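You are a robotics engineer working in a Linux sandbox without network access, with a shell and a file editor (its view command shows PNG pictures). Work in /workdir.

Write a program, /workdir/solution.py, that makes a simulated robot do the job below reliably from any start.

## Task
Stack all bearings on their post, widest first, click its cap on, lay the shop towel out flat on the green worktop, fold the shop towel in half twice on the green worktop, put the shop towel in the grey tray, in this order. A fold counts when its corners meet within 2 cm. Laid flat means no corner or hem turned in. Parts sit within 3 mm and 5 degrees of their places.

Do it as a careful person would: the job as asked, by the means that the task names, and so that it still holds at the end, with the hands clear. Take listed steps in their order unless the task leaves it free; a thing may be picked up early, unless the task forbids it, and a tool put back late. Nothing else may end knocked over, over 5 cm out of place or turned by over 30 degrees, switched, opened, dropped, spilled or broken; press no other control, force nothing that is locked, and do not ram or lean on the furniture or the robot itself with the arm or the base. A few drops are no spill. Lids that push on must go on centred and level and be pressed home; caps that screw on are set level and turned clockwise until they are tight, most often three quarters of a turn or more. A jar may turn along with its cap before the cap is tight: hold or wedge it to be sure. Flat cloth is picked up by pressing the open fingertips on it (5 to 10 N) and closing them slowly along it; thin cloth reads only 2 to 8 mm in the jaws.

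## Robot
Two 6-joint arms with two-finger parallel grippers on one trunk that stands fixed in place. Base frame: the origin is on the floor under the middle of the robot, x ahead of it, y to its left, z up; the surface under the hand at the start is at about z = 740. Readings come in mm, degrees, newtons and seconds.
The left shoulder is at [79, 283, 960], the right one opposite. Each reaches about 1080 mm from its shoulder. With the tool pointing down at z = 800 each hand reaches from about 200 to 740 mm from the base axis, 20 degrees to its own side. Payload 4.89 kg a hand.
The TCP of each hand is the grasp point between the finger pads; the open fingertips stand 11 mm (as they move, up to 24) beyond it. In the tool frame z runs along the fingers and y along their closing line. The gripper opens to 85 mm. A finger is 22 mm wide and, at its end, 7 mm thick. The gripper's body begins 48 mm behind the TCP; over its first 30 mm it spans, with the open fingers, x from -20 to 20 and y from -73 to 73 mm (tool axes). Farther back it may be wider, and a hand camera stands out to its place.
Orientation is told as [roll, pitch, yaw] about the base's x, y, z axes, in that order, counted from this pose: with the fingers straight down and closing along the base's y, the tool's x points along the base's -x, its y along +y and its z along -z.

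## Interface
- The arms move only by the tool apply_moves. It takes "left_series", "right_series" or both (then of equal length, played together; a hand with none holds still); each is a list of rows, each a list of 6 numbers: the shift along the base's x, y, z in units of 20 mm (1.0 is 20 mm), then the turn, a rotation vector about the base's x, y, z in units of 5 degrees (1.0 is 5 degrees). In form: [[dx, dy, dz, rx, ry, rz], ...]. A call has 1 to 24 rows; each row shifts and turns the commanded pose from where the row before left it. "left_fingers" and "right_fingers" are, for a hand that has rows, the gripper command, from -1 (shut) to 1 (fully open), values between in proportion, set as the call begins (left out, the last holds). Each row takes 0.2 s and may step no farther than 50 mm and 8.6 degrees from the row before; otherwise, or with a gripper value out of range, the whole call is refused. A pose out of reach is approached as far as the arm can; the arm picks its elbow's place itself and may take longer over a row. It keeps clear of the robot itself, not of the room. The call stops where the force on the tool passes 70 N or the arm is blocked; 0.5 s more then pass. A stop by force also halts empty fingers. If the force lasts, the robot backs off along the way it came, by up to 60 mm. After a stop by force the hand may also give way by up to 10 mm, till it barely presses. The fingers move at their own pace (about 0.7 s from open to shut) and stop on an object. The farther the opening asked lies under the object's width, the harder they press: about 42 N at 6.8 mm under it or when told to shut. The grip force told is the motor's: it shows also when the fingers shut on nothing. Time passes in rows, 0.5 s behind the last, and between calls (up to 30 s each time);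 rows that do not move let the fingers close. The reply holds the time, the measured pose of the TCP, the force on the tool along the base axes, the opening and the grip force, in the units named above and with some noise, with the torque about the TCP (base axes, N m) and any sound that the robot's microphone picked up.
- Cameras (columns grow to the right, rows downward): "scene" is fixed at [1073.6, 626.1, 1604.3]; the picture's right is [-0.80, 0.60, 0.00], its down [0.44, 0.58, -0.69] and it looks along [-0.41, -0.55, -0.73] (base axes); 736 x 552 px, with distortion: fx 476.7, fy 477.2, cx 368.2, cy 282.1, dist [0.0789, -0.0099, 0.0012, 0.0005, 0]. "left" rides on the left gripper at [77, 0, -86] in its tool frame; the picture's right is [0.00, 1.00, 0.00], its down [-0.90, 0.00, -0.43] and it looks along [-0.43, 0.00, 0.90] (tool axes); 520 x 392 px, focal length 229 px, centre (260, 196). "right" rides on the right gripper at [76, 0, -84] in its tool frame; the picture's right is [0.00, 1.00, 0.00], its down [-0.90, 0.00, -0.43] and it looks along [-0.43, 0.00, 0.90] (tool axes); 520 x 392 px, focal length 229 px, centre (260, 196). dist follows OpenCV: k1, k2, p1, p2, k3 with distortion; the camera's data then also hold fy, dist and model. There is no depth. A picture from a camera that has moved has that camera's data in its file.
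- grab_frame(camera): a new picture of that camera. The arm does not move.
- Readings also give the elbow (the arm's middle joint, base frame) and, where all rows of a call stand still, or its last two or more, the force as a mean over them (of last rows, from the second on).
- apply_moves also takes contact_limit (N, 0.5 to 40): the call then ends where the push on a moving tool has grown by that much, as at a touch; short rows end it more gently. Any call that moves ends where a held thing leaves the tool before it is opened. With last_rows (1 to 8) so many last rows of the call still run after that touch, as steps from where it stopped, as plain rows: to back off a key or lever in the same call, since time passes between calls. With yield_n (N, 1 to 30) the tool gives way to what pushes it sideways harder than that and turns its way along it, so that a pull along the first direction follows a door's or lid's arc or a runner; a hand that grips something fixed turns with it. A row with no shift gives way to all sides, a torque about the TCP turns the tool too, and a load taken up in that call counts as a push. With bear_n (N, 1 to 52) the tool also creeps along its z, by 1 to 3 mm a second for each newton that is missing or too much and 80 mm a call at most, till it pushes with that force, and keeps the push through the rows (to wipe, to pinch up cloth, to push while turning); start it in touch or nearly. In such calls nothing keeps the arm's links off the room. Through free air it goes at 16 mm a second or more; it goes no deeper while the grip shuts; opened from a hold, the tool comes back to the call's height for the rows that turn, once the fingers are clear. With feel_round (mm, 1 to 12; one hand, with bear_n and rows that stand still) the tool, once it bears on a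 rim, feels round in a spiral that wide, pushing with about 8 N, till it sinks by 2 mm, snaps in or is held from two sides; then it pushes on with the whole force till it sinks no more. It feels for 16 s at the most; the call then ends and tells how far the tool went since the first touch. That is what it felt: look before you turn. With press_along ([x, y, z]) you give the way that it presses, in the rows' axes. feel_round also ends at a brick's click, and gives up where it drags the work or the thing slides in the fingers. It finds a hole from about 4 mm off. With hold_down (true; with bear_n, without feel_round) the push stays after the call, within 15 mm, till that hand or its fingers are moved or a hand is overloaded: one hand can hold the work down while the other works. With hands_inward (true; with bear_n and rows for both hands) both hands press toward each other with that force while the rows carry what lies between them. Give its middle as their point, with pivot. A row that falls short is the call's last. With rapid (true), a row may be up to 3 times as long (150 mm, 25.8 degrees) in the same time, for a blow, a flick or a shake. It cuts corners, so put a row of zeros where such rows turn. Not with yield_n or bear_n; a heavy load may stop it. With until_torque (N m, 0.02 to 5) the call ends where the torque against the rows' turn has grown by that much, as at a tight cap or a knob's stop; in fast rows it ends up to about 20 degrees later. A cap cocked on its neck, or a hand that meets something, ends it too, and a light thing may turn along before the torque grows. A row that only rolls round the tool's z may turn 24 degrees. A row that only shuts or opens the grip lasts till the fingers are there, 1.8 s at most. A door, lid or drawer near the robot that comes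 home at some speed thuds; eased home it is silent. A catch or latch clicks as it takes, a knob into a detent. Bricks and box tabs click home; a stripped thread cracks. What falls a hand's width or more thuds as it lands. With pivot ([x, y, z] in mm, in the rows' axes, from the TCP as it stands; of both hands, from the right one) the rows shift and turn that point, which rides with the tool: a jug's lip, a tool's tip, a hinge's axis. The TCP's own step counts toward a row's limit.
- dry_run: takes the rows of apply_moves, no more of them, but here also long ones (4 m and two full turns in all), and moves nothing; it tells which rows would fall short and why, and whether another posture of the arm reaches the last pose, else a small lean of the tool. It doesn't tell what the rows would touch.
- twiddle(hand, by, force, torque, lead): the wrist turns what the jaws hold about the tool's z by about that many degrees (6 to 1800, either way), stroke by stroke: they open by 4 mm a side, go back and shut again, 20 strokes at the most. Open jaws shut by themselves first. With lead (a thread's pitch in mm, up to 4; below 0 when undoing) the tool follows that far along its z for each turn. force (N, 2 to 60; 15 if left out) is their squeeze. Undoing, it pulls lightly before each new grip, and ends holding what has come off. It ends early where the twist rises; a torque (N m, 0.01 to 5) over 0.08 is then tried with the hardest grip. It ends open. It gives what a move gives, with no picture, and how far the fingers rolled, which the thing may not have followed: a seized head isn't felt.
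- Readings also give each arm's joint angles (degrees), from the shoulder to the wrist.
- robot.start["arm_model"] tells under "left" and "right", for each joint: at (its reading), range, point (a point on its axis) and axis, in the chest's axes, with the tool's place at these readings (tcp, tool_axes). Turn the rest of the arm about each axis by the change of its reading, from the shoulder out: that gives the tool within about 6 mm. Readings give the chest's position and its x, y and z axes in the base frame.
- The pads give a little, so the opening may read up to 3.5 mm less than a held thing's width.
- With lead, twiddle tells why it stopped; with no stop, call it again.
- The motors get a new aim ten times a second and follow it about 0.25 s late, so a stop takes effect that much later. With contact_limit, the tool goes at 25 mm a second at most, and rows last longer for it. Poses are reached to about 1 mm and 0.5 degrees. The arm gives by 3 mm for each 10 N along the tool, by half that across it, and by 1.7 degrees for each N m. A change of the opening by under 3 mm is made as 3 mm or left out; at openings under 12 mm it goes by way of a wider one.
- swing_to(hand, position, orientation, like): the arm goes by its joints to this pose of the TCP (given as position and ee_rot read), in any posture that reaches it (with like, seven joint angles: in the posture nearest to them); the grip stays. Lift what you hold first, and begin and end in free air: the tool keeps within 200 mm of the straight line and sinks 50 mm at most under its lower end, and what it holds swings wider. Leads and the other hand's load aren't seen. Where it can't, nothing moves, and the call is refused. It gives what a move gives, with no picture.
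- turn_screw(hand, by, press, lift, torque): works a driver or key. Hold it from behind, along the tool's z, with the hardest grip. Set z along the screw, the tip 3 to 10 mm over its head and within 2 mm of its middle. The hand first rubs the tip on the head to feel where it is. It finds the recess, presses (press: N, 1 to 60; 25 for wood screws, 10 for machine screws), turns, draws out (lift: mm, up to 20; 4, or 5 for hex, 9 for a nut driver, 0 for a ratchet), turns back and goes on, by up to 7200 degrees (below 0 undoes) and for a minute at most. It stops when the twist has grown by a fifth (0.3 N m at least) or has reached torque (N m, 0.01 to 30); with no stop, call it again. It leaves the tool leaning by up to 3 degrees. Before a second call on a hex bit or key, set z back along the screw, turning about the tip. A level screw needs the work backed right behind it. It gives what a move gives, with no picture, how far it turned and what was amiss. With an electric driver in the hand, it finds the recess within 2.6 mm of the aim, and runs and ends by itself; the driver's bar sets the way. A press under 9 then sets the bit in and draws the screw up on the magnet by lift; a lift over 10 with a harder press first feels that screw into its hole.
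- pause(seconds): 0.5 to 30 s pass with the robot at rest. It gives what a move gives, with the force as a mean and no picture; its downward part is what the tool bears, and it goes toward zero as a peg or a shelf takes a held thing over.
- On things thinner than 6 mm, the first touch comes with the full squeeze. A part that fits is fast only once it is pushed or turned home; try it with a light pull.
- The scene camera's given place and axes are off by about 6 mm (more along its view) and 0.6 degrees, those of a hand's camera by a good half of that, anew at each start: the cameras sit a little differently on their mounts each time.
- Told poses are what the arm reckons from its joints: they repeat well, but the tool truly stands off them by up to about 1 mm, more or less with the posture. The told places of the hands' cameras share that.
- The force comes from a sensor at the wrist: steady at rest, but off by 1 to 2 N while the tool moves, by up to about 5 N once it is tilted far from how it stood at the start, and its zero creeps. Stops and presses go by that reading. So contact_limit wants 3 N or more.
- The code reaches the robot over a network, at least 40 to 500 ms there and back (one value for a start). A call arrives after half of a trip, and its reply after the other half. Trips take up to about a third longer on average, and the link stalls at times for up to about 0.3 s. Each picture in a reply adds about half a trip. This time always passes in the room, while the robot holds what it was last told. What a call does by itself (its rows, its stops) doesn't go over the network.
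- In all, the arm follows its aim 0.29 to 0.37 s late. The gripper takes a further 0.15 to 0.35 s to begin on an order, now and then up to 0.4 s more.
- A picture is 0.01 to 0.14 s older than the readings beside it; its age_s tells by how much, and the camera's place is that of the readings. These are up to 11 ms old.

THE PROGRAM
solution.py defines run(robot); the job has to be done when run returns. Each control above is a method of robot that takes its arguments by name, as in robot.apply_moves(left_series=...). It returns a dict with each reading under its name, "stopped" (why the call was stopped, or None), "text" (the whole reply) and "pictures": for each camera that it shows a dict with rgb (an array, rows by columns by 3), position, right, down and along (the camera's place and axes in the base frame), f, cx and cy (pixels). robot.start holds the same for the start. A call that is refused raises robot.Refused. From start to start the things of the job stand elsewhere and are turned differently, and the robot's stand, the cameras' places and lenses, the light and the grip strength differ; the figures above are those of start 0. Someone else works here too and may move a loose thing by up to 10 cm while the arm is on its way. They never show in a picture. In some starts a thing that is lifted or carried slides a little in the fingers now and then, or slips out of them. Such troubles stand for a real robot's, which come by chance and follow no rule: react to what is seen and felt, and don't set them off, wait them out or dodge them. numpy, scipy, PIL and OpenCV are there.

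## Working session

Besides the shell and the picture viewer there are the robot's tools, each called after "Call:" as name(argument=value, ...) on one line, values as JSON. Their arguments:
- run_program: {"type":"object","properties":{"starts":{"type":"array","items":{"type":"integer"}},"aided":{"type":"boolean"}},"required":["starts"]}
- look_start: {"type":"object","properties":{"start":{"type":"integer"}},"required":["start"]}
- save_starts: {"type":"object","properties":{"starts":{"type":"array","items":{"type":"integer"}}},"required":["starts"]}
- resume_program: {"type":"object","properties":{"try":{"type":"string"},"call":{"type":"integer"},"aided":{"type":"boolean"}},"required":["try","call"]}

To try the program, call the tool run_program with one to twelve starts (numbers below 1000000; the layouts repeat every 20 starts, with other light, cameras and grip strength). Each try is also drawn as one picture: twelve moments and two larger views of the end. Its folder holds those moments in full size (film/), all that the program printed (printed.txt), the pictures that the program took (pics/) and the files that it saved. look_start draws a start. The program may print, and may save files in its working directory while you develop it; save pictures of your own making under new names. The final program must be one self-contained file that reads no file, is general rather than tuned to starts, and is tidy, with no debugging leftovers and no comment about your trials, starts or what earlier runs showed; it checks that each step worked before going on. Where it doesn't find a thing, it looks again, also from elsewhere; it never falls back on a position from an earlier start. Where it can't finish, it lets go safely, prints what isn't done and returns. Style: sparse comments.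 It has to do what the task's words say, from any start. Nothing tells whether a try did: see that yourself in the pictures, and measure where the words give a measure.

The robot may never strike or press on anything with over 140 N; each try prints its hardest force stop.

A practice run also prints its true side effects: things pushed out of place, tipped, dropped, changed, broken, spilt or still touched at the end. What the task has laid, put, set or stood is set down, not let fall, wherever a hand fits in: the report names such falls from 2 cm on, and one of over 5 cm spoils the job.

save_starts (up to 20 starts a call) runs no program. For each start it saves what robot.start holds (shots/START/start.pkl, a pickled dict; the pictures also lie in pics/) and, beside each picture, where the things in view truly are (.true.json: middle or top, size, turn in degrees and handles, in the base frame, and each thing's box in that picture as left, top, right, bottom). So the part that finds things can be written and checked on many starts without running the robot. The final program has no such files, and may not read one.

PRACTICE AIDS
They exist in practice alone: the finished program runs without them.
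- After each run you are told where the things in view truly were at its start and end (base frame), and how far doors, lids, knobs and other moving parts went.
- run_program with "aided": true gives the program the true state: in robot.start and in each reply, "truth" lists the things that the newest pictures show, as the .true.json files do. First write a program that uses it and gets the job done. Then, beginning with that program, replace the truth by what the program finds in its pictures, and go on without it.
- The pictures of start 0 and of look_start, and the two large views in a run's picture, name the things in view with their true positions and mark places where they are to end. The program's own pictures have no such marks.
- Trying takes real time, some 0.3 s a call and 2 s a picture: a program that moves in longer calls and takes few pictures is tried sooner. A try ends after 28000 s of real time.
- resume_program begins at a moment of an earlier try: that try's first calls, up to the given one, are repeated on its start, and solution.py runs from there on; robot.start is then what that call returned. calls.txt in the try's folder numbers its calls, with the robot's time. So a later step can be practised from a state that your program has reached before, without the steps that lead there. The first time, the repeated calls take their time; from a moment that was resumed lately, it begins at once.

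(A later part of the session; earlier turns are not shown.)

```bash
cd /workdir; ls src dev; wc -l src/*; cat dev/build.sh; cat src/p7_flat.py
```

```text
dev:
base0.py
build.sh
bx.sh
crop.py
dbg.py
exp2.py
exp3.py
exp_common.py
fake.py
layouts.py
lg.sh
load.py
m10.py
m11.py
m12.py
m13.py
m14.py
m15.py
m20.py
m21.py
m30.py
m40.py
m41.py
m42.py
m43.py
m44.py
m50.py
m51.py
m52.py
m53.py
m54.py
m55.py
m60.py
m61.py
m62.py
m63.py
m64.py
m65.py
m66.py
m8.py
m9.py
main_exp4.py
mkstate.py
mont.py
mounts.pkl
old2_p6.py
old3_p6.py
old4_p5.py
old4_p6.py
old4_p7.py
old4_p8.py
old_p3.py
old_p5.py
old_p6.py
pics_at.py
rx.sh
smoke.py
smoke2.py
src_ctx10a
src_ctx11a
src_ctx12a
src_ctx13a
src_ctx14a
src_ctx15a
src_ctx16a
src_ctx18a
src_ctx7
src_ctx8
src_ctx9a
state_032_40.py
state_036_86.py
surv.py
t_after.py
t_alias.py
t_alias2.py
t_alias3.py
t_bench.py
t_bias.py
t_bias2.py
t_bias244.py
t_bias3.py
t_bias44.py
t_blunt.py
t_cal.py
t_cap.py
t_cap112.py
t_cap2.py
t_cap3.py
t_cap4.py
t_cap5.py
t_cap6.py
t_capall.py
t_capnone.py
t_close.py
t_cloth.py
t_corner.py
t_corners.py
t_cq.py
t_draw.py
t_drawpic.py
t_ends.py
t_f2b.py
t_f2pic.py
t_fing.py
t_flatq.py
t_fold2.py
t_fold3.py
t_fold4.py
t_fold5.py
t_frame.py
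t_gap.py
t_hem.py
t_kind.py
t_land.py
t_left.py
t_left2.py
t_left3.py
t_lm.py
t_margin.py
t_mask.py
t_meet.py
t_meet1.py
t_moved.py
t_onpost.py
t_onpost2.py
t_open.py
t_open2.py
t_part.py
t_pk.py
t_post138.py
t_q.py
t_ring.py
t_scores.py
t_seal.py
t_seen.py
t_seq.py
t_show.py
t_sm.py
t_smooth.py
t_spot.py
t_spreads.py
t_stripe.py
t_tab.py
t_tgt.py
t_trace.py
t_tray.py
t_tray2.py
t_tray3.py
t_via.py
t_wb.py
t_white.py
t_zoom.py

src:
p0_head.py
p1_rig.py
p2_view.py
p3_parts.py
p4_stack.py
p5_cloth.py
p6_towel.py
p7_flat.py
p8_fold.py
p9_main.py
   112 src/p0_head.py
   135 src/p1_rig.py
   204 src/p2_view.py
   314 src/p3_parts.py
   403 src/p4_stack.py
   213 src/p5_cloth.py
   234 src/p6_towel.py
   202 src/p7_flat.py
   250 src/p8_fold.py
    45 src/p9_main.py
  2112 total
#!/bin/bash
# usage: build.sh main.py  (debug build)
cd /workdir; cat dev/dbg.py src/p[0-8]*.py ${1:-src/p9_main.py} > solution.py; python3 -c "import ast;ast.parse(open('solution.py').read())"; date


def is_open(cloth):
    return (cloth.cover > 0.86 and min(cloth.sides) > 0.86 * TOWEL and max(cloth.sides) < 1.05 * TOWEL
            and max(corner.blunt for corner in cloth.frame) < 50)


def is_flat(cloth, slack=0.0):
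    """Whether no corner or hem is turned in; the slack, up to 1, allows for lasting creases."""
    return (is_open(cloth) and cloth.cover > 0.95 - 0.01 * slack and min(cloth.sides) > TOWEL - 18 - 10 * slack
            and all(corner.blunt < 11.5 + 1.5 * slack for corner in cloth.frame) and cloth.margin() > 40.5 - 3 * slack)


class Spreader(ClothHands):
    """Lays the towel out flat: takes it by two points, stretches it in the air and draws it out, till it is."""

    def __init__(self, rig, bench):
        super().__init__(rig, bench, margin=4.0)
        self.chance = np.random.default_rng(1)
        self.placed, self.taken, self.released, self.missed = [], [], [], []
        self.spreads = 0

    def holds(self, cloth):
        """Places to take the towel by: its corners, as far as they are known, and points of its outline."""
        corners = [hold_at(c.tip, c.inward, kind=c.kind, worth=min(c.quality, 0.7) / 0.7)
                   for c in cloth.corners if c.quality > 0.36]
        if is_open(cloth):
            sure = [any(norm(hold.point - c.tip) < 20 for hold in corners) for c in cloth.frame]
            return [hold_at(c.end, c.inward, kind=k % 2, worth=max(0.0, 0.7 - c.blunt / 35) + 0.3 * sure[k])
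                    for k, c in enumerate(cloth.frame)], []
        for place, kind in self.placed:
            near = cloth.edge[np.linalg.norm(cloth.edge - place, axis=1) < 45]
            if len(near) and all(norm(c.point - place) > 60 for c in corners):
                point = min(near[::3], key=lambda p: cloth.around(p)[1])
                corners.append(hold_at(point, cloth.around(point)[0], 22, 50, kind=kind, worth=0.6))
        others = []
        for point in cloth.edge[::20]:
            inward, share = cloth.around(point)
            if share < 0.53 and all(norm(c.point - point) > 70 for c in corners):
                others.append(hold_at(point, inward, 22, 54, worth=0.5 - share))
        return corners, others

    def untried(self, holds):
        return [hold for hold in holds if all(norm(hold.xy - place) > 20 for place in self.missed)]

    def pairs(self, cloth):
        """Holds for the left and the right hand, and whether they turn the towel over; the most promising first."""
        corners, others = self.holds(cloth)
        rated, luck = [], 0.5 if is_open(cloth) else self.chance.normal(0, min(0.05 + 0.12 * self.spreads, 0.9))
        for a, b in itertools.combinations(self.untried(corners + others), 2):
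            chord, hem = b.xy - a.xy, a.kind is not None and b.kind is not None
            if norm(chord) < 150 or hem and (a.kind == b.kind or norm(chord) > TOWEL + 10):
                continue
            rating = a.worth + b.worth + min(norm(chord), 330) / 400
            for places, malus in (self.released, 1.2), (self.taken, 0.9 * is_open(cloth)):
                rating -= malus * all(any(norm(hold.xy - place) < 60 for place in places) for hold in (a, b))
            if a.kind is not None:
                rating += 2.0 if hem else 0.8 * min(abs(unit(chord) @ perp(unit(cloth.centre - a.xy))), 0.55) / 0.55
            for left, right in ((a, b), (b, a)):
                across = unit(left.xy - right.xy)
                flips = (cloth.centre - left.xy) @ perp(across) < 0
                if across[1] > -0.35:
                    bonus = 0.25 * across[1] + flips * (0.7 * hem + luck) + self.chance.normal(0, 0.05)
                    rated.append((rating + bonus, {"left": left, "right": right}, flips))
        return [entry[1:] for entry in sorted(rated, key=lambda r: -r[0])]

    @staticmethod
    def turns(holds, flips):
        """How far each wrist turns between taking the towel and laying it out."""
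        chord = holds["left"].xy - holds["right"].xy
        slants = {hand: wrap(heading(hold.inward) - heading(chord) + 90) for hand, hold in holds.items()}
        return {hand: wrap(90 - heading(chord)) - 2 * angle * (flips and abs(angle) < 70) for hand, angle in slants.items()}

    def abreast(self, centre, z, span, angle, yaws):
        """Poses of the hands at the ends of a chord that points from the right hand to the left."""
        poses = {}
        for hand, yaw in yaws.items():
            xy = centre + SIDE[hand] * span / 2 * direction(angle)
            middle = self.rig.neutral_yaw(hand, xy)
            poses[hand] = pose(xy, z, np.clip(yaw, middle - 168, middle + 168))
        return poses

    def lifting(self, poses, turns):
        """The way from a pinch up to where the towel hangs free, across the place for it."""
        chord = (poses["left"] - poses["right"])[:2]
        start, angle, span = (poses["left"] + poses["right"])[:2] / 2, heading(chord), norm(chord)
        aloft, slack = self.spot - (150, 0), max(min(span, 300), 0.8 * span)
        path = [self.abreast(start + t * (aloft - start), TOUCH + 14 + min(1.0, 0.25 + t) * (TOWEL + 6),
                             span + t * (slack - span), angle + t * wrap(90 - angle),
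                             {hand: poses[hand][5] + t * turns[hand] for hand in HANDS}) for t in np.r_[0, eased(10)]]
        return {hand: [p[hand] for p in path] for hand in HANDS}

    def laying(self, span, yaws):
        """The way that draws the hanging towel out, away from the robot; it is shallow where the hem lands."""
        end = self.spot + (TOWEL / 2 - 24, 0)
        path = [self.abreast(end - ((1 - t) * (TOWEL + 60), 0),
                             TOUCH + np.interp(t, (0, 0.03, 0.27, 0.98), (TOWEL + 20, TOWEL + 2, TOWEL - 52, 14)),
                             min(span, np.interp(t, (0.45, 0.8), (span, TOWEL + 10))), 90, yaws) for t in np.r_[0, eased(22)]]
        return {hand: [p[hand] for p in path] for hand in yaws}

    def choose(self, cloth):
        """Holds, poses and wrist turns for spreading; one hand alone if the towel is folded or too far for the other."""
        folded = cloth.cover < 0.62 and cloth.fill > 0.87 and self.chance.random() < 0.8
        for holds, flips in [] if folded else self.pairs(cloth)[:16]:
            turns = self.turns(holds, flips)

            def sequel(poses):
                up = self.lifting(poses, turns)
                down = self.laying(350, {hand: poses[hand][5] + turns[hand] for hand in HANDS})
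                return {hand: [up[hand][5], up[hand][-1], down[hand][0], down[hand][-1]] for hand in HANDS}

            poses = self.arrange(holds, turns, sequel)
            if poses:
                dbg("spread", [(h.xy.round(), h.kind, round(float(h.worth), 2)) for h in holds.values()], np.round(list(turns.values())), flips)
                return holds, poses, turns
        top_layer = [hold_at(c.end, c.inward, 75, 64, 3) for c in cloth.frame]
        by_outline = sorted(itertools.chain(*self.holds(cloth)), key=lambda hold: -hold.worth)[:8]
        singles = top_layer + by_outline if folded else by_outline + top_layer
        for hold, hand in itertools.product(self.untried(singles) + singles, HANDS[::-1]):
            poses = self.arrange({hand: hold})
            if poses:
                dbg("spread alone", hand, hold.xy.round(), folded)
                return {hand: hold}, poses, {hand: -poses[hand][5]}
        raise Unfinished("the towel is out of reach")

    def spread(self, cloth):
        rig = self.rig
        holds, poses, turns = self.choose(cloth)
        self.placed, self.taken, self.released = [], [hold.xy for hold in holds.values()], []
        self.spreads += 1
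        if not self.hover(poses, {hand: hold.width for hand, hold in holds.items()}):
            return
        self.pinch(holds, poses, 3)
        if not any(map(self.has_cloth, holds)):
            self.missed += [hold.xy for hold in holds.values()]
            return self.let_go(holds)
        self.missed = []
        if len(holds) == 2:
            rig.follow(self.lifting(poses, turns))
        else:
            self.glide({hand: shifted(p, dz=TOWEL + 20) for hand, p in poses.items()}, 10)
        if len(holds) == 2 and all(map(self.has_cloth, holds)):
            self.stretch(1.4 * TOWEL - norm((rig.pose("left") - rig.pose("right"))[:2]), 6)
        holding = [hand for hand in holds if self.has_cloth(hand)]
        span = norm((rig.pose("left") - rig.pose("right"))[:2]) - 8 if len(holding) == 2 else 0.0
        dbg("   taut", span, holding)
        if len(holding) == 1:
            self.go({hand: PARK[hand] for hand in HANDS if hand not in holding}, None)
        if holding:
            path = self.laying(span, {hand: poses[hand][5] + turns[hand] for hand in holding})
            self.glide({hand: way[0] for hand, way in path.items()}, 7)
            rig.follow({hand: way[:1] * 2 + way for hand, way in path.items()})
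            self.released = [rig.pose(hand)[:2] for hand in holding]
            known = [hand for hand in holding if holds[hand].kind is not None and self.has_cloth(hand)]
            self.placed = [(rig.pose(hand)[:2] + (12, 12 * SIDE[hand]), holds[hand].kind) for hand in known if len(known) == 1]
        self.let_go(holds)

    def in_place(self, cloth):
        room = self.bench.clearance(self.spot + 0.98 * (cloth.edge - cloth.box.centre)).min()
        return (self.bench.clearance(cloth.edge).min() > min(room - 8, -3) and abs(heading(cloth.box.axes[0])) < 6
                and (abs(cloth.box.centre - self.spot) < (28, 35)).all())

    def align(self, cloth):
        """Slides the open towel to its place if need be; gives it as it then lies."""
        if self.in_place(cloth):
            return cloth
        goal, angle = self.spot, -heading(cloth.box.axes[0])
        if abs(goal[0] - cloth.box.centre[0]) < 22:
            goal[0] = cloth.box.centre[0]
        self.slide(cloth, goal, angle * (abs(angle) > 2), 1)
        return self.survey()

    def smooth(self, cloth):
        """Irons the corners that were just held or do not look flat; gives the towel as it then lies."""
        def rough(corner):
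            just_held = any(norm(corner.tip - place) < 90 for place in self.released)
            return just_held or corner.blunt > 9 or cloth.pattern(corner.tip, *corner.hems)[0] < 0.75

        self.go(PARK)
        for pair in cloth.frame[2:], cloth.frame[:2]:
            self.iron(list(filter(rough, pair)), 1)
        return self.survey()

    def flatten(self, deadline):
        """Gives the towel as it lies flat in its place."""
        self.spreads = 0
        cloth = self.survey()
        while self.rig.clock < deadline:
            self.spread(cloth)
            cloth, slack = self.survey(), np.clip(self.spreads / 4 - 1, 0, 1)
            if is_open(cloth):
                cloth = self.align(cloth)
            if is_open(cloth):
                cloth = self.smooth(cloth)
                dbg("   flat?", is_flat(cloth, slack), self.in_place(cloth), is_open(cloth) and cloth.margin())
            if is_flat(cloth, slack):
                cloth = self.align(cloth)
            if is_flat(cloth, slack) and self.in_place(cloth):
                return cloth
        raise Unfinished("the towel does not lie flat")
```

```bash
cd /workdir; cat src/p9_main.py; cat src/p0*.py; cat dev/dbg.py; grep -n "dbg" src/* | wc -l
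```

```text
TOWEL_TIME = 1500.0


def stack_and_cap(rig):
    job = StackJob(rig, find_bench(rig))
    for part in BEARINGS:
        job.stack(part)
    job.cap()
    job.rise()


def put_towel_away(rig):
    """Lays the towel out, folds it twice and stows it; begins anew where a step does not come out right."""
    bench, deadline = find_bench(rig), rig.clock + TOWEL_TIME
    spreader, folder = Spreader(rig, bench), Folder(rig, bench, deadline)
    while rig.clock < deadline:
        folded = folder.fold_twice(spreader.flatten(deadline))
        if folded and folder.stow(folded):
            if max(folder.misfits.values()) > 20:
                raise Unfinished("the towel is in the tray, but its corners do not meet within 2 cm")
            return
    raise Unfinished("the towel is not folded in the tray")


def clear_hands(rig):
    """Sets down whatever the hands still hold, and lifts them."""
    holding = [hand for hand in HANDS if rig.state[hand + "_finger_force"] > 15 and rig.opening(hand) > 0.95]
    if holding:
        rig.move({hand: at_height(rig.pose(hand), TOUCH + 5) for hand in holding}, step=5, contact_limit=5)
        rig.grip({hand: rig.opening(hand) + 25 for hand in holding})
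    rig.move({hand: at_height(p := rig.pose(hand), max(p[2], SAFE)) for hand in HANDS})


def run(robot):
    rig = Rig(robot)
    steps = [(stack_and_cap, "stacking the bearings and capping the post"), (put_towel_away, "folding and stowing the towel")]
    for k, (step, _) in enumerate(steps):
        try:
            step(rig)
        except Exception as reason:
            print(f"Not done: {'; '.join(name for _, name in steps[k:])} ({reason})")
            break
    clear_hands(rig)
"""Stack the bearings, cap the post, then flatten, fold and put away the shop towel."""
import itertools
from types import SimpleNamespace as Item

import cv2
import numpy as np
from scipy import ndimage
from scipy.optimize import least_squares, linear_sum_assignment
from scipy.signal import fftconvolve
from scipy.spatial.transform import Rotation

HANDS = ("left", "right")
SIDE = {"left": 1, "right": -1}
WIDE_OPEN = dict.fromkeys(HANDS, 85)
ARM_BASE = {hand: np.array([60.0, 420.0 * SIDE[hand]]) for hand in HANDS}
REACH = 910.0
FINGERS_DOWN = np.diag([-1.0, 1.0, -1.0])
UP = np.array([0.0, 0.0, 1.0])
TOP = 740.0


class Unfinished(Exception):
    """A step of the job cannot be completed."""


def norm(v):
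    return float(np.linalg.norm(v))


def unit(v):
    return np.asarray(v, float) / max(norm(v), 1e-9)


def wrap(angle, period=360.0):
    return (angle + period / 2) % period - period / 2


def heading(v):
    return float(np.degrees(np.arctan2(v[1], v[0])))


def direction(angle):
    return np.array([np.cos(np.radians(angle)), np.sin(np.radians(angle))])


def perp(v):
    return np.array([-v[1], v[0]])


def scatter(points):
    return max(norm(a - b) for a, b in itertools.combinations(points, 2))


def pose(xy, z, yaw=0.0, pitch=0.0, roll=0.0):
    return np.array([xy[0], xy[1], z, roll, pitch, yaw], float)


def axes(p):
    return Rotation.from_euler("xyz", p[3:], degrees=True).as_matrix() @ FINGERS_DOWN


def oriented(position, tool, yaw):
    """The pose with these tool axes, its yaw counted near a given one."""
    angles = Rotation.from_matrix(tool @ FINGERS_DOWN).as_euler("xyz", degrees=True)
    return np.r_[position, angles[:2], yaw + wrap(angles[2] - yaw)]


def placed(p, grasped, point):
    """The pose moved so that a point given in the tool frame comes to a place."""
    return np.r_[point - axes(p) @ grasped, p[3:]]


def slant(normal):
    return float(np.degrees(np.arccos(np.clip(normal[2], -1, 1))))


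def shifted(p, dx=0.0, dy=0.0, dz=0.0):
    return p + np.array([dx, dy, dz, 0, 0, 0])


def at_height(p, z):
    return shifted(p, dz=z - p[2])


def eased(n):
    t = np.arange(1, n + 1) / n
    return t - 0.7 * np.sin(2 * np.pi * t) / (2 * np.pi)


def tip_reach(opening):
    """How far the fingertips stand beyond the TCP; they swing on 57 mm links."""
    return 57 * np.sqrt(1 - (opening / 114 - 0.105) ** 2) - 32.7


def tips(p, opening=0.0):
    return p[:3] + tip_reach(opening) * axes(p)[:, 2]


def by_tips(xy, z, yaw, pitch=0.0, roll=0.0):
    """The pose that brings the shut fingertips to a point."""
    p = pose(xy, z, yaw, pitch, roll)
    return shifted(p, *(-tip_reach(0) * axes(p)[:, 2]))


def backed(p, distance):
    return shifted(p, *(-distance * axes(p)[:, 2]))


def turned(v, angle):
    return v[0] * direction(angle) + v[1] * direction(angle + 90)


import builtins, pickle, time
import numpy as _np
_np.set_printoptions(precision=1, suppress=True, linewidth=220)
TRUTH = {}
def dbg(*a):
    with open("log.txt", "a") as f: builtins.print(*[round(float(x), 2) if isinstance(x, (float, _np.floating)) else x for x in a], file=f)
def dbg_if(c, *a):
    if c: dbg(*a)
def dbg_truth(r):
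    t = r.get('truth') or []
    if isinstance(t, dict): t = t['things']
    for x in t: TRUTH[x['name']] = x
def dbg_towel(tag=''):
    t = TRUTH.get('shop towel')
    if t: dbg('   TRUE', tag, [[int(v) for v in c] for c in t['own_corners']], t['lies_open'], t['top_z'])
def dbg_move(rig, rows, fingers, options):
    s = rig.state
    dbg('      mv', s['clock'], len(next(iter(rows.values()))), {k[0]: round(float(v)) for k, v in (fingers or {}).items()} or '', {k: v for k, v in options.items() if k != 'rapid'} or '',
        *[f"|{h[0]} {rig.pose(h)} F{rig.force(h)} o{s[h+'_opening']}/{s[h+'_finger_force']:.0f}" for h in rows], (s['stopped'] or '')[:110], *[f'{k}={v}' for k, v in s.items() if 'sound' in k or 'heard' in k])
_COUNT = {}
def dbg_save(tag, obj):
    _COUNT[tag] = _COUNT.get(tag, -1) + 1
    with open(f'{tag}_{_COUNT[tag]:02d}.pkl', 'wb') as f: pickle.dump((obj, dict(TRUTH)), f)
def dbg_views(tag, views, **extra):
    dbg_save(tag, dict(views=[(v.picture, v.tool, v.opening) for v in views], **extra))
def dbg_image(tag, rgb):
    import cv2
    _COUNT['i' + tag] = _COUNT.get('i' + tag, -1) + 1
    cv2.imwrite(f"{tag}_{_COUNT['i'+tag]:02d}.jpg", _np.clip(rgb, 0, 255).astype('uint8')[..., ::-1])
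def draw_cloth(c, marks=(), truth=None):
    import cv2
    v = _np.clip(c.plan.rgb, 0, 255).astype('uint8').copy()
    P = lambda p: tuple(int(round(x)) for x in c.plan.cell(p[:2])[::-1])
    if c.found:
        cv2.polylines(v, [_np.array([P(p) for p in c.edge])], True, (255, 255, 255), 1)
        for k in c.corners:
            cv2.putText(v, f'{k.quality:.2f}/{k.kind}', P(k.tip + (-6, -30)), 0, 0.7, (255, 255, 0) if k.quality > 0.45 else (0, 0, 0), 2)
        cv2.putText(v, f'{c.cover:.2f} {c.box.sides[0]:.0f}x{c.box.sides[1]:.0f}', (5, v.shape[0] - 10), 0, 0.8, (255, 255, 0), 2)
    t = truth or TRUTH.get('shop towel')
    if t:
        for i, p in enumerate(t['own_corners']): cv2.circle(v, P(p), 7, (0, 255, 255) if i % 2 else (255, 0, 255), 2)
    for p in marks: cv2.circle(v, P(p), 6, (0, 0, 255), -1)
    return v
def dbg_cloth(c, marks=()):
    dbg_image('cloth', draw_cloth(c, marks))
def dbg_peek(rig, tag):
    if 'truth' in rig.robot.start:
        dbg_truth(rig.robot.grab_frame(camera='scene')); dbg_towel(tag)
def dbg_corners(rig, tag):
    if 'truth' in rig.robot.start:
        for cam in ('right', 'left', 'scene'):
            r = rig.robot.grab_frame(camera=cam); dbg_truth(r)
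            t = r.get('truth') or []
            if any(x['name'] == 'shop towel' for x in (t['things'] if isinstance(t, dict) else t)): break
        dbg_towel(tag)
        return _np.array(TRUTH['shop towel']['own_corners'])[:, :2]
def dbg_gaps(tag):
    t = TRUTH.get('shop towel')
    if t:
        C = _np.array(t["own_corners"])
        dbg('GAPS', tag, _np.sort([_np.linalg.norm(C[i] - C[j]) for i in range(4) for j in range(i)]).round(), t['lies_open'])
def dbg_fit(tag, f, *a):
    t = TRUTH.get(f.part.name if f.part.name != 'cap' else 'keeper cap')
    c = (f.top + f.foot) / 2
    dbg('   FIT', tag, f.part.name[:5], 'n%02d' % _COUNT.get('look', -1), c, 'tilt', round(slant(f.normal)), 'score', getattr(f, 'score', 0.0), *(('err', c - t['centre'], 'ttilt', t.get('tilt')) if t else ()), *a)
58
```

```bash
cd /workdir; cp -r src dev/src_ctx19a; cat src/p8_fold.py; cat src/p6_towel.py
```

```text
# For folding one layer and two: how much of a corner is taken into the fingers, the least that they then read,
# how far short of the lower half's end the upper half is aimed, and the heights along the way.
FOLDS = {1: Item(bite=36.0, least=1.45, aim=-2.0, arc=((0, 0.1, 0.3, 0.4, 0.55, 1), (0, 32, 90, 97, 76, 0))),
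         2: Item(bite=42.0, least=1.9, aim=-1.0, arc=((0, 0.1, 0.25, 0.4, 0.65, 0.8, 1), (0, 30, 55, 55, 12, 3, 0)))}


def has_size(cloth, length, width):
    """Whether the towel lies as a clean rectangle of about this size."""
    sides = np.sort(cloth.box.sides)
    return abs(sides[1] - length) < 30 and abs(sides[0] - width) < 30 and cloth.fill > 0.86


class Folder(ClothHands):
    """Folds the towel toward the robot, turns it, folds it again and draws it into the tray."""

    def __init__(self, rig, bench, deadline):
        super().__init__(rig, bench, margin=0.5)
        self.turn, self.deadline, self.misfits = 90, deadline, {}

    @property
    def tolerance(self):
        """How far apart the layers may seem to end; more once there is no time to begin anew."""
        return np.interp(self.deadline - self.rig.clock, (300, 400, 900), (45, 20, 16))

    def plan(self, cloth, layers):
        """How the hands can carry the far corners onto the near ones, or None."""
        bite = FOLDS[layers].bite
        movers, targets = dict(zip(HANDS, cloth.frame[2:])), dict(zip(HANDS, cloth.frame[1::-1]))
        holds = {hand: hold_at(c.tip, c.inward, bite / 2 - 2, bite + 4, layers) for hand, c in movers.items()}
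        turns = {hand: wrap(heading(-targets[hand].inward) - heading(movers[hand].inward)) for hand in HANDS}
        plan = Item(**vars(FOLDS[layers]), movers=movers, targets=targets, holds=holds, turns=turns, layers=layers,
                    z=TOP + layers * LAYER, span=norm(movers["left"].tip - movers["right"].tip) - 1.4 * bite + 5,
                    flaps=dict.fromkeys(HANDS, bite / 2))

        def outline(hand, p, tilt):
            return [shifted(p, dz=HOVER), p, *self.way(plan, hand, p, tilt, (0.35, 0.8, 1.0))]

        def options(hand):
            stances = sorted(self.stances(hand, holds[hand], turns[hand]), key=lambda p: -SIDE[hand] * axes(p)[1, 0])
            for tilt, p in itertools.product((20, 10, 0), stances):
                way = self.way(plan, hand, p, tilt, np.linspace(0.1, 1, 19))
                if min(self.bench.gap(q, 24) for q in (*way, backed(way[-1], 35))) > 3:
                    if self.rig.reaches({hand: outline(hand, p, tilt)}, alone=True):
                        yield p, tilt

        for choice in itertools.product(*(itertools.islice(options(hand), 2) for hand in HANDS)):
            if self.rig.reaches({hand: outline(hand, *option) for hand, option in zip(HANDS, choice)}):
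                plan.poses, plan.tilts = (dict(zip(HANDS, column)) for column in zip(*choice))
                dbg("fold", layers, [(round(p[5]), tilt) for p, tilt in choice])
                return plan
        dbg("fold", layers, None)
        return None

    @property
    def open_side(self):
        """The hand on whose side the hems lie in the second fold."""
        return "right" if self.turn > 0 else "left"

    def inset(self, plan, hand):
        """How far inside the lower half's side a hand lands; it allows for what the next step takes up."""
        spare = norm(plan.targets["left"].tip - plan.targets["right"].tip) - plan.span
        inset = spare / 2 + 4 if plan.layers == 1 else 0.56 * plan.bite - 4
        return inset if hand == self.open_side else spare - inset

    def way(self, plan, hand, start, tilt, shares):
        """Poses on the way of a fold: up and over, then low and flat, so that the upper half comes down taut."""
        yaw, target = start[5] + plan.turns[hand], plan.targets[hand]
        a, b = tips(start), np.r_[target.tip + (plan.flaps[hand], self.inset(plan, hand)) @ target.hems, plan.z + 20]
        roll = tilt * (direction(yaw + 90) @ target.inward)
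        points = [a + s * (b - a) + np.interp(s, *plan.arc) * UP for s in shares]
        return [by_tips(point, point[2], np.interp(s, (0.05, 0.8), (start[5], yaw)), roll=np.interp(s, (0.5, 0.97), (start[3], roll)))
                for s, point in zip(shares, points)]

    def carry(self, plan, shares, **options):
        """True if the hands still have the cloth after this part of the way."""
        self.rig.follow({h: self.way(plan, h, plan.poses[h], plan.tilts[h], shares) for h in HANDS}, **options)
        return all(map(self.has_cloth, HANDS))

    def corners_seen(self, corners, z):
        views = {hand: self.rig.look(hand) for hand in HANDS}
        dbg_views("corners", views.values(), mount=self.rig.mount, corners=corners, z=z)
        seen = {hand: corner_seen(views[hand], corners[hand], z) for hand in HANDS}
        dbg_corners(self.rig, "seen")
        dbg("   seen", *[(corners[h].tip, seen[h] and seen[h].shift, round(corners[h].blunt), tips(self.rig.pose(h)), self.rig.opening(h)) for h in HANDS], self.rig.force("left"))
        return seen

    def span(self):
        return norm(tips(self.rig.pose("left")) - tips(self.rig.pose("right")))

    def take(self, plan):
        """True if both hands have pinched their corners."""
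        rig = self.rig
        if not self.hover(plan.poses, {hand: hold.width for hand, hold in plan.holds.items()}):
            return False
        seen = self.corners_seen(plan.movers, plan.z)
        if not all(corner and norm(corner.tip - plan.movers[hand].tip) < 14 for hand, corner in seen.items()):
            return False
        held = self.sweep_up(plan.holds, {h: shifted(p, *(seen[h].tip - plan.movers[h].tip)) for h, p in plan.poses.items()})
        dbg_corners(rig, "pinched")
        dbg("   tips", *[tips(rig.pose(h)) for h in HANDS], *[rig.opening(h) for h in HANDS], rig.force("left"))
        plan.poses, plan.span = {hand: rig.pose(hand) for hand in HANDS}, self.span() + 3
        return held and min(map(rig.opening, HANDS)) > plan.least

    def shortfall(self, plan, hand):
        """Looks how far the upper half has still to go, and aims the hand at that."""
        view, target = self.rig.look(hand), plan.targets[hand]
        moved = tip_offset(view, target, plan.z)
        if moved is not None and abs(moved).max() < 12:
            target.tip = target.tip + moved @ target.hems
        held = (tips(self.rig.pose(hand))[:2] - target.tip) @ target.hems[0]
        end = stripe_offset(view, target, plan.z + 5, 0, held - 0.65 * plan.bite - 5)
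        short = (held - 0.65 * plan.bite if end is None else end) - plan.aim
        plan.flaps[hand] = max(0.42 * plan.bite, held - max(short, 0.0))
        dbg_views("landed", [view], mount=self.rig.mount, target=target, hand=hand, z=plan.z)
        dbg("   short", hand, moved, "held", held, "end", end, "short", short, "tip", target.tip, tips(self.rig.pose(hand)), self.rig.opening(hand))
        return short

    def fold(self, plan):
        """Carries the pinched corners over and lays them down; True if the halves then end together."""
        rig = self.rig
        plan.flaps = dict.fromkeys(HANDS, 0.65 * plan.bite + plan.aim + 12)
        self.carry(plan, 0.2 * eased(6))
        whole = not any(left_behind(rig.look(hand), plan.movers[hand], plan.z) for hand in HANDS)
        dbg_corners(rig, "lifted")
        if self.carry(plan, 0.2 + 0.6 * eased(15)):
            self.stretch(24, 2)
            dbg("   stretched", plan.span, self.span(), rig.force("left"), rig.force("right"))
            plan.span = max(plan.span, self.span() - 5)
        drifts = {h: c.shift[0] for h, c in self.corners_seen(plan.targets, plan.z).items() if c and abs(c.shift[0]) < 35}
        for hand, target in plan.targets.items():
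            target.tip = target.tip + drifts.get(hand, next(iter(drifts.values()), 0.0)) * target.hems[0]
        holding = self.carry(plan, 0.8 + 0.2 * eased(6))
        for pulls_left in (3, 2, 1, 0):
            shortfalls = [self.shortfall(plan, hand) for hand in HANDS]
            if not holding or not pulls_left or max(shortfalls) < 3:
                break
            holding = self.carry(plan, [1.0], step=5)
        dbg_corners(rig, "landed")
        rig.stay(HANDS, 3, dict.fromkeys(HANDS, 24))
        away = {hand: backed(rig.pose(hand), 35) for hand in HANDS}
        rig.move(away, step=12)
        rig.move({hand: pose(p, TOUCH + HOVER, p[5]) for hand, p in away.items()})
        dbg_corners(rig, "released")
        dbg_gaps("released")
        return whole and holding

    def square_up(self, cloth):
        """Turns the folded towel so that its ends lie near and far; gives it as it then lies."""
        goal = self.bench.place_for(self.spot[0], SQUARE * (TOWEL / 2, TOWEL / 4))
        across = cloth.box.sides[1] > cloth.box.sides[0]
        if not across and abs(heading(cloth.box.axes[0])) < 8 and norm(cloth.box.centre - goal) < 25:
            return cloth
        if not self.slide(cloth, goal, self.turn * across - heading(cloth.box.axes[0]), 2) and across:
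            self.turn = -self.turn
        cloth = self.survey(2, goal)
        dbg_gaps("slid")
        return cloth

    def halve(self, cloth, layers):
        """Folds once; gives the towel as it then lies, or None if it did not come out right."""
        width = TOWEL / layers
        for _ in range(4):
            if layers == 2 and has_size(cloth, TOWEL, width):
                cloth = self.square_up(cloth)
            if not has_size(cloth, TOWEL, width):
                return None
            self.go(PARK)
            plan = abs(cloth.box.sides[0] - TOWEL) < 30 and self.plan(cloth, layers)
            if plan and self.take(plan):
                break
            self.let_go(HANDS, 50)
            cloth = self.survey(layers, cloth.box.centre)
        else:
            return None
        if not self.fold(plan):
            return None
        loose = HANDS if layers == 1 else [self.open_side]
        landed = [plan.targets[hand] for hand in loose]
        self.iron([Item(tip=c.tip, end=c.tip, inward=c.inward, blunt=plan.bite / 2) for c in landed], 2 * layers)
        cloth = self.survey(2 * layers, cloth.box.centre - (TOWEL / 4, 0))
        dbg_gaps(f"fold{layers}")
        if not has_size(cloth, width, TOWEL / 2):
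            return None
        self.misfits[layers] = max(cloth.misfit(cloth.frame[hand == "left"]) for hand in loose)
        dbg("MISFIT", self.misfits[layers])
        return cloth if self.misfits[layers] < self.tolerance else None

    def fold_twice(self, cloth):
        """The turn between the folds is such that a corner with like hems ends on top: those lie flattest."""
        self.turn = -90 if cloth.first_kind() else 90
        half = self.halve(cloth, 1)
        dbg("HALF", bool(half), self.turn)
        return half and self.halve(half, 2)

    def ways_in(self, middle):
        """Directions in which to enter the tray across one of its corners, and where to line up; the best first."""
        tray, rated = self.bench.tray, []
        for diagonal, swerve in itertools.product(SQUARE @ tray.axes / np.sqrt(2), (0, 6, -6, 12, -12)):
            way = turned(diagonal, swerve)
            start = tray.centre - 355 * way
            room = self.bench.clearance(start + 145 * np.array([perp(way), -way, -perp(way)])).min()
            rated.append((3 * min(room - 10, 0) - 0.5 * norm(start - middle) - 5 * abs(swerve), way, start))
        return [entry[1:] for entry in sorted(rated, key=lambda entry: -entry[0])]

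    def drawing(self, start, way):
        """The hand's way from a pinch at the towel's corner: over the rim, across the tray, and down."""
        marks = [(self.bench.tray.centre + along * way, lift) for along, lift in ((-197, 60), (-132, 66), (33, 60), (103, 22))]
        return [start] + [pose(xy, TOUCH + lift, start[5]) for xy, lift in marks if (xy - start[:2]) @ way > 5]

    def draw_in(self, corner, way):
        """Draws the folded towel into the tray by the corner where its folds meet; False if that is out of reach."""
        rig = self.rig
        holds = {"right": hold_at(corner.end, corner.inward, 18, 48, 4)}
        poses = self.arrange(holds, sequel=lambda p: {"right": self.drawing(p["right"], way)})
        dbg("draw", holds["right"].point, way, poses and poses["right"])
        if poses and self.hover(poses, {"right": 48}) and self.sweep_up(holds, poses):
            dbg_corners(rig, "pinched")
            rig.move({"right": self.drawing(rig.pose("right"), way)[1:]}, step=16)
            dbg_corners(rig, "drawn")
        self.let_go(["right"], 30)
        return bool(poses)

    def stow(self, cloth):
        """Puts the folded towel in the tray; True if it then lies there, still folded."""
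        rig, bench = self.rig, self.bench
        self.go({"left": PARK["left"], "right": pose(bench.tray.centre + (40, 0), 1060, pitch=15)}, {"right": 85})
        bench.find_tray([rig.look("right")])
        closed, barred = unit((1, np.sign(self.turn)) @ cloth.box.axes), 0
        middle = cloth.box.centre
        for _ in range(8):
            way, line_up = self.ways_in(middle)[barred]
            corner = min(cloth.frame, key=lambda c: c.inward @ closed)
            closed, angle = -corner.inward, wrap(heading(way) - heading(-corner.inward))
            on_worktop = outside(bench.tray, cloth.edge).min() > -10
            if on_worktop and (abs(angle) > 10 or norm(cloth.box.centre - line_up) > 25):
                if self.slide(cloth, line_up, angle, 4):
                    closed, cloth = way, self.survey(4, line_up)
                else:
                    barred += 1
                dbg_gaps("lined")
            elif on_worktop or (bench.tray.centre - cloth.box.centre) @ way > 45:
                barred += not self.draw_in(corner, way)
                cloth = self.survey(4, bench.tray.centre)
                dbg_gaps("tray")
                dbg("   in tray", outside(bench.tray, cloth.edge).max(), bench.tray.centre, cloth.box.centre, bench.tray.yaw, heading(cloth.box.axes[0]))
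            if not has_size(cloth, TOWEL / 2, TOWEL / 2):
                return False
            if outside(bench.tray, cloth.edge).max() < 8:
                return True
        return False
LAYER = 1.4
HOVER = 150.0
TOUCH = TOP + tip_reach(0)
SQUARE = np.array([(1, 1), (1, -1), (-1, -1), (-1, 1)])
PARK = {"left": pose((430, 470), 1050), "right": pose((430, -520), 1050)}


def hold_at(point, inward, depth=19.0, width=44.0, layers=1, kind=None, worth=0.0):
    """A pinch at the towel's outline: one finger just outside it, the other pushing cloth against it."""
    return Item(point=point, inward=inward, xy=point + depth * inward, width=width, layers=layers, kind=kind,
                worth=worth, step=np.interp(layers, (1, 2, 4), (1.25, 2.6, 4.8)) * (depth < width / 2))


class ClothHands:
    """What the two hands do with cloth."""

    def __init__(self, rig, bench, margin):
        self.rig, self.bench, self.margin = rig, bench, margin

    @property
    def spot(self):
        """Where the open towel is to lie."""
        return self.bench.place_for(max(425, self.bench.front + 25) + TOWEL / 2, TOWEL / 2 * SQUARE)

    def rise(self, hands=HANDS):
        low = {hand: at_height(p, TOUCH + HOVER) for hand in hands if (p := self.rig.pose(hand))[2] < TOUCH + HOVER - 12}
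        if low:
            self.rig.follow({hand: [p] for hand, p in low.items()})

    def go(self, poses, openings=None):
        """Up above the post, then across."""
        if not openings and self.rig.arrived(poses):
            return True
        self.rise(poses)
        return self.rig.travel(poses, openings)

    def glide(self, ends, rows):
        """Moves from pose to pose in a number of rows, starting and ending gently."""
        starts = {hand: self.rig.pose(hand) for hand in ends}
        return self.rig.follow({h: starts[h] + eased(rows)[:, None] * (p - starts[h]) for h, p in ends.items()})

    def survey(self, layers=1, place=None, views=()):
        """The towel as seen from above, with any views already taken; if it is not all in sight, the worktop is searched."""
        rig, bench = self.rig, self.bench
        x, y = self.spot if place is None else place
        views, z = list(views), bench.floor((x, y)) + 0.6 + LAYER * layers
        for stand in pose((max(x - 70, 380), y), 1090, pitch=8), pose((min(x + 190, 760), y), 1070, pitch=5):
            self.go({"left": PARK["left"], "right": stand}, WIDE_OPEN)
            views.append(rig.look("right"))
        bench.find_tray(views)
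        cloth = Cloth(Plan(views, (bench.front - 20, y - 330), (x + 380, y + 330), z))
        if not cloth.whole:
            views += overview(rig)
            half = bench.worktop.sides / 2 + 20
            cloth = Cloth(Plan(views, bench.worktop.centre - half, bench.worktop.centre + half, z))
        dbg_views("survey", views, spot=(x, y), front=bench.front, mount=rig.mount, z=z)
        dbg_towel("survey")
        if not cloth.found:
            raise Unfinished("the towel is not in sight")
        dbg("survey", _COUNT["survey"], rig.state["clock"], cloth.cover, cloth.fill, np.round(cloth.sides), np.array([c.blunt for c in cloth.frame]), cloth.box.centre, heading(cloth.box.axes[0]), bench.clearance(cloth.edge).min())
        dbg_cloth(cloth)
        return cloth

    def stances(self, hand, hold, later=0.0):
        """Poses for a pinch, the outer finger lower by the cloth's thickness; first the one that suits a later turn."""
        middle = self.rig.neutral_yaw(hand, hold.xy) - later / 2
        yaw = middle + wrap(heading(hold.inward) + 90 - middle, 180)
        lean = np.degrees(hold.step / (hold.width + 7))
        poses = [pose(hold.xy, self.bench.floor(hold.xy) + tip_reach(0), y, roll=lean * (direction(y + 90) @ hold.inward))
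                 for y in (yaw, yaw - 180 * np.sign(yaw - middle))]
        return [p for p in poses if abs(p[5] - middle) + abs(later) / 2 < 172 and self.bench.gap(p, hold.width) > self.margin]

    def arrange(self, holds, later=None, sequel=None):
        """Poses for taking the holds such that the arms can also follow the sequel, or None."""
        options = [self.stances(hand, hold, (later or {}).get(hand, 0.0)) for hand, hold in holds.items()]
        for choice in itertools.product(*options):
            poses = dict(zip(holds, choice))
            after = sequel(poses) if sequel else dict.fromkeys(poses, ())
            if after and self.rig.reaches({hand: [shifted(p, dz=HOVER), p, *after[hand]] for hand, p in poses.items()}):
                return poses
        return None

    def hover(self, poses, openings):
        return self.go({hand: shifted(p, dz=HOVER) for hand, p in poses.items()}, openings)

    def press_on(self, holds, poses, widths):
        """From above, presses the parted fingertips on the cloth; False if something else is in their way."""
        rig = self.rig
        near = {h: shifted(p, dz=4 + LAYER * holds[h].layers + tip_reach(widths[h]) - tip_reach(0)) for h, p in poses.items()}
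        rig.move({hand: shifted(p, dz=22) for hand, p in near.items()}, widths, step=32)
        rig.move(near, step=8, contact_limit=14)
        rig.stay(poses, 6, bear_n=8)
        return all(rig.pose(hand)[2] < p[2] + 22 and rig.opening(hand) < widths[hand] + 5 for hand, p in poses.items())

    def pinch(self, holds, poses, attempts=2):
        """Presses the fingertips on the cloth and shuts them; True if every hand has cloth."""
        rig, todo = self.rig, dict(poses)
        for attempt in range(attempts):
            if not self.press_on(holds, todo, {hand: holds[hand].width + 8 * attempt for hand in todo}):
                return False
            rig.stay(todo, 3, dict.fromkeys(todo, 0), bear_n=8)
            rig.move({hand: shifted(p, dz=14) for hand, p in todo.items()}, dict.fromkeys(todo, 0), step=8)
            if any(rig.opening(hand) > 4.5 for hand in todo):
                rig.stay(todo, 3, dict.fromkeys(todo, 0))
            todo = {h: shifted(p, *(3 * holds[h].inward)) for h, p in todo.items() if not self.has_cloth(h)}
            if not todo:
                return True
        rig.grip(dict.fromkeys(todo, 50))
        return False

    def pinned(self, hold, stance, opening, step):
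        """The stance for another opening: the inner fingertip in its place, the outer one lower than it by a step."""
        lean = np.degrees(step / max(opening + 7, (hold.width + 7) / 2 * (step > 0))) * (direction(stance[5] + 90) @ hold.inward)
        xy = tips(stance)[:2] + (hold.width - max(opening, 3)) / 2 * hold.inward
        return at_height(by_tips(xy, 0, stance[5], roll=lean), stance[2])

    def sweep(self, holds, poses, openings, force, step=None):
        """Moves the outer fingertips while the inner ones keep the cloth pressed in its place."""
        rig, ways = self.rig, {}
        for hand, hold in holds.items():
            z = rig.pose(hand)[2] + min(0.0, tip_reach(openings[hand]) - tip_reach(rig.opening(hand)))
            ways[hand] = at_height(self.pinned(hold, poses[hand], openings[hand], hold.step if step is None else step), z)
        rig.move(ways, openings, step=2.5, bear_n=force)
        if any(abs(rig.opening(hand) - openings[hand]) > 3 and rig.opening(hand) > 7 for hand in holds):
            rig.stay(holds, 2, openings, bear_n=force)

    def sweep_up(self, holds, poses):
        """A pinch that shifts no layer: the outer fingertip sweeps the edge up to the inner one."""
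        rig, width = self.rig, max(hold.width for hold in holds.values())
        if not self.press_on(holds, poses, dict.fromkeys(holds, width)):
            return False
        for opening in (*np.linspace(width, 13, int(width / 8))[1:], 0):
            self.sweep(holds, poses, dict.fromkeys(holds, opening), 8)
        rig.move({hand: shifted(rig.pose(hand), dz=14) for hand in holds}, dict.fromkeys(holds, 0), step=8)
        return all(map(self.has_cloth, holds))

    def has_cloth(self, hand):
        return 0.95 < self.rig.opening(hand) < 16

    def let_go(self, hands, opening=32):
        """Opens the hands that are shut, and lifts all."""
        shut = [hand for hand in hands if self.rig.opening(hand) < 16]
        if shut:
            self.rig.grip(dict.fromkeys(shut, opening))
        self.rise(hands)

    def stretch(self, extra, step):
        """Draws the hands apart till the cloth is taut."""
        ends = {hand: self.rig.pose(hand) for hand in HANDS}
        apart = extra / 2 * unit((ends["left"] - ends["right"])[:2])
        self.rig.move({hand: shifted(p, *(SIDE[hand] * apart)) for hand, p in ends.items()}, step=step, contact_limit=3.5)

    def stroke_out(self, holds):
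        """Parts the fingertips over the corners and pats those down; False if the hands cannot get there."""
        def narrow(poses):
            return {hand: self.pinned(hold, poses[hand], 14, hold.step) for hand, hold in holds.items()}

        rig, poses = self.rig, self.arrange(holds, sequel=lambda poses: {hand: [p] for hand, p in narrow(poses).items()})
        if not poses:
            return False
        starts = narrow(poses)
        if self.hover(starts, dict.fromkeys(holds, 14)) and self.press_on(holds, starts, dict.fromkeys(holds, 14)):
            for share in (0.2, 0.4, 0.6, 0.8, 1.0):
                self.sweep(holds, poses, {hand: 14 + share * (hold.width - 14) for hand, hold in holds.items()}, 6)
            self.sweep(holds, poses, {hand: hold.width for hand, hold in holds.items()}, 6, step=1.0)
            dbg_corners(rig, "patted")
        rig.move({hand: [shifted(rig.pose(hand), dz=dz) for dz in (8, 40, HOVER)] for hand in holds})
        return True

    def iron(self, corners, layers):
        """Flattens corners that stand up or lie turned in: one fingertip pins the cloth, the other strokes out over them."""
        def hold_for(corner):
            pin, inward = max(52, 2 * corner.blunt + 12) + 21, unit(corner.end - corner.tip + 10 * corner.inward)
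            for width in min(80, pin - 9) - np.arange(0, 25, 5):
                hold = hold_at(corner.tip, inward, pin - width / 2, width, layers)
                hold.step = -2.0
                if any(self.stances(hand, hold) for hand in HANDS):
                    break
            return hold

        holds = sorted(map(hold_for, corners), key=lambda hold: -hold.xy[1])
        dbg("iron", *[(c.tip, round(c.blunt)) for c in corners])
        if len(holds) == 2 and self.stroke_out(dict(zip(HANDS, holds))):
            return
        for hold in holds:
            for hand, other in sorted((HANDS, HANDS[::-1]), key=lambda pair: norm(hold.xy - ARM_BASE[pair[0]])):
                self.go({other: PARK[other]})
                if self.stroke_out({hand: hold}):
                    break

    def slide(self, cloth, goal, angle, layers):
        """Presses the towel and slides it to the goal, turning it where there is room. A single layer is drawn by its leading side."""
        rig, start = self.rig, cloth.box.centre
        opening, force = (85, 9) if layers == 4 else (30, 4)
        if layers == 4:
            choices = [{"right": (np.zeros(2), rig.neutral_yaw("right", goal) + angle / 2)}]
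        elif layers == 2:
            levers = [np.array([-np.copysign(length, angle), 25.0]) for length in (140, 110)]
            choices = [{hand: (SIDE[hand] * lever, heading(lever) - 90 - 90 * SIDE[hand]) for hand in HANDS} for lever in levers]
        else:
            ahead = 135 * np.sign(goal[0] - start[0])
            choices = [{hand: (np.array([ahead, aside * SIDE[hand]]), 0.0) for hand in HANDS} for aside in (135, 110, 85)]
        low = TOP + tip_reach(opening) + layers * LAYER - 1.5
        outline = (cloth.edge[::15] - start).T

        def stages(via):
            legs = ((start, 0), (via, 0), (via, angle), (goal, angle))
            return [(start, 0.0)] + [(a + t * (b - a), u + t * (v - u)) for (a, u), (b, v) in zip(legs, legs[1:])
                                     for t in eased(2 + int(norm(b - a) / 22 + abs(v - u) / 7))]

        def ways_by(via, presses):
            return {hand: [pose(middle + turned(lever, a - angle), low, yaw + a - angle) for middle, a in stages(via)]
                    for hand, (lever, yaw) in presses.items()}

        def bother(via):
            room = [self.bench.clearance(middle + turned(outline[..., None], a)).min() for middle, a in stages(via)]
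            stretch = max(norm(p[:2] - ARM_BASE[hand]) for hand, way in ways_by(via, choices[0]).items() for p in way)
            return np.maximum(0, 14 - np.array(room)).sum() + 0.05 * (norm(via - start) + norm(goal - via)) + 10 * max(0, stretch - REACH)

        detours = itertools.product(range(-90, 271, 30), range(-150, 121, 15)) if layers > 1 else ()
        vias = sorted([goal] + [start + shift for shift in detours], key=bother)[:10] + [goal]
        for presses, via in itertools.product(choices, vias):
            ways = ways_by(via, presses)
            clear = all(self.bench.gap(p, opening) > 8 for way in ways.values() for p in way)
            if clear and rig.reaches({hand: [shifted(way[0], dz=HOVER), *way[::3], way[-1]] for hand, way in ways.items()}):
                dbg("slide", start, via, goal, angle, bother(via))
                if not self.hover({hand: way[0] for hand, way in ways.items()}, dict.fromkeys(ways, opening)):
                    return False
                if rig.move({hand: [shifted(way[0], dz=dz) for dz in (40, 10, 0)] for hand, way in ways.items()}, step=24):
                    rig.stay(ways, 4, bear_n=force)
                    rig.follow({hand: [at_height(p, rig.pose(hand)[2]) for p in way] for hand, way in ways.items()}, bear_n=force)
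                rig.move({hand: [shifted(rig.pose(hand), dz=dz) for dz in (20, HOVER)] for hand in ways})
                return True
        return False
```

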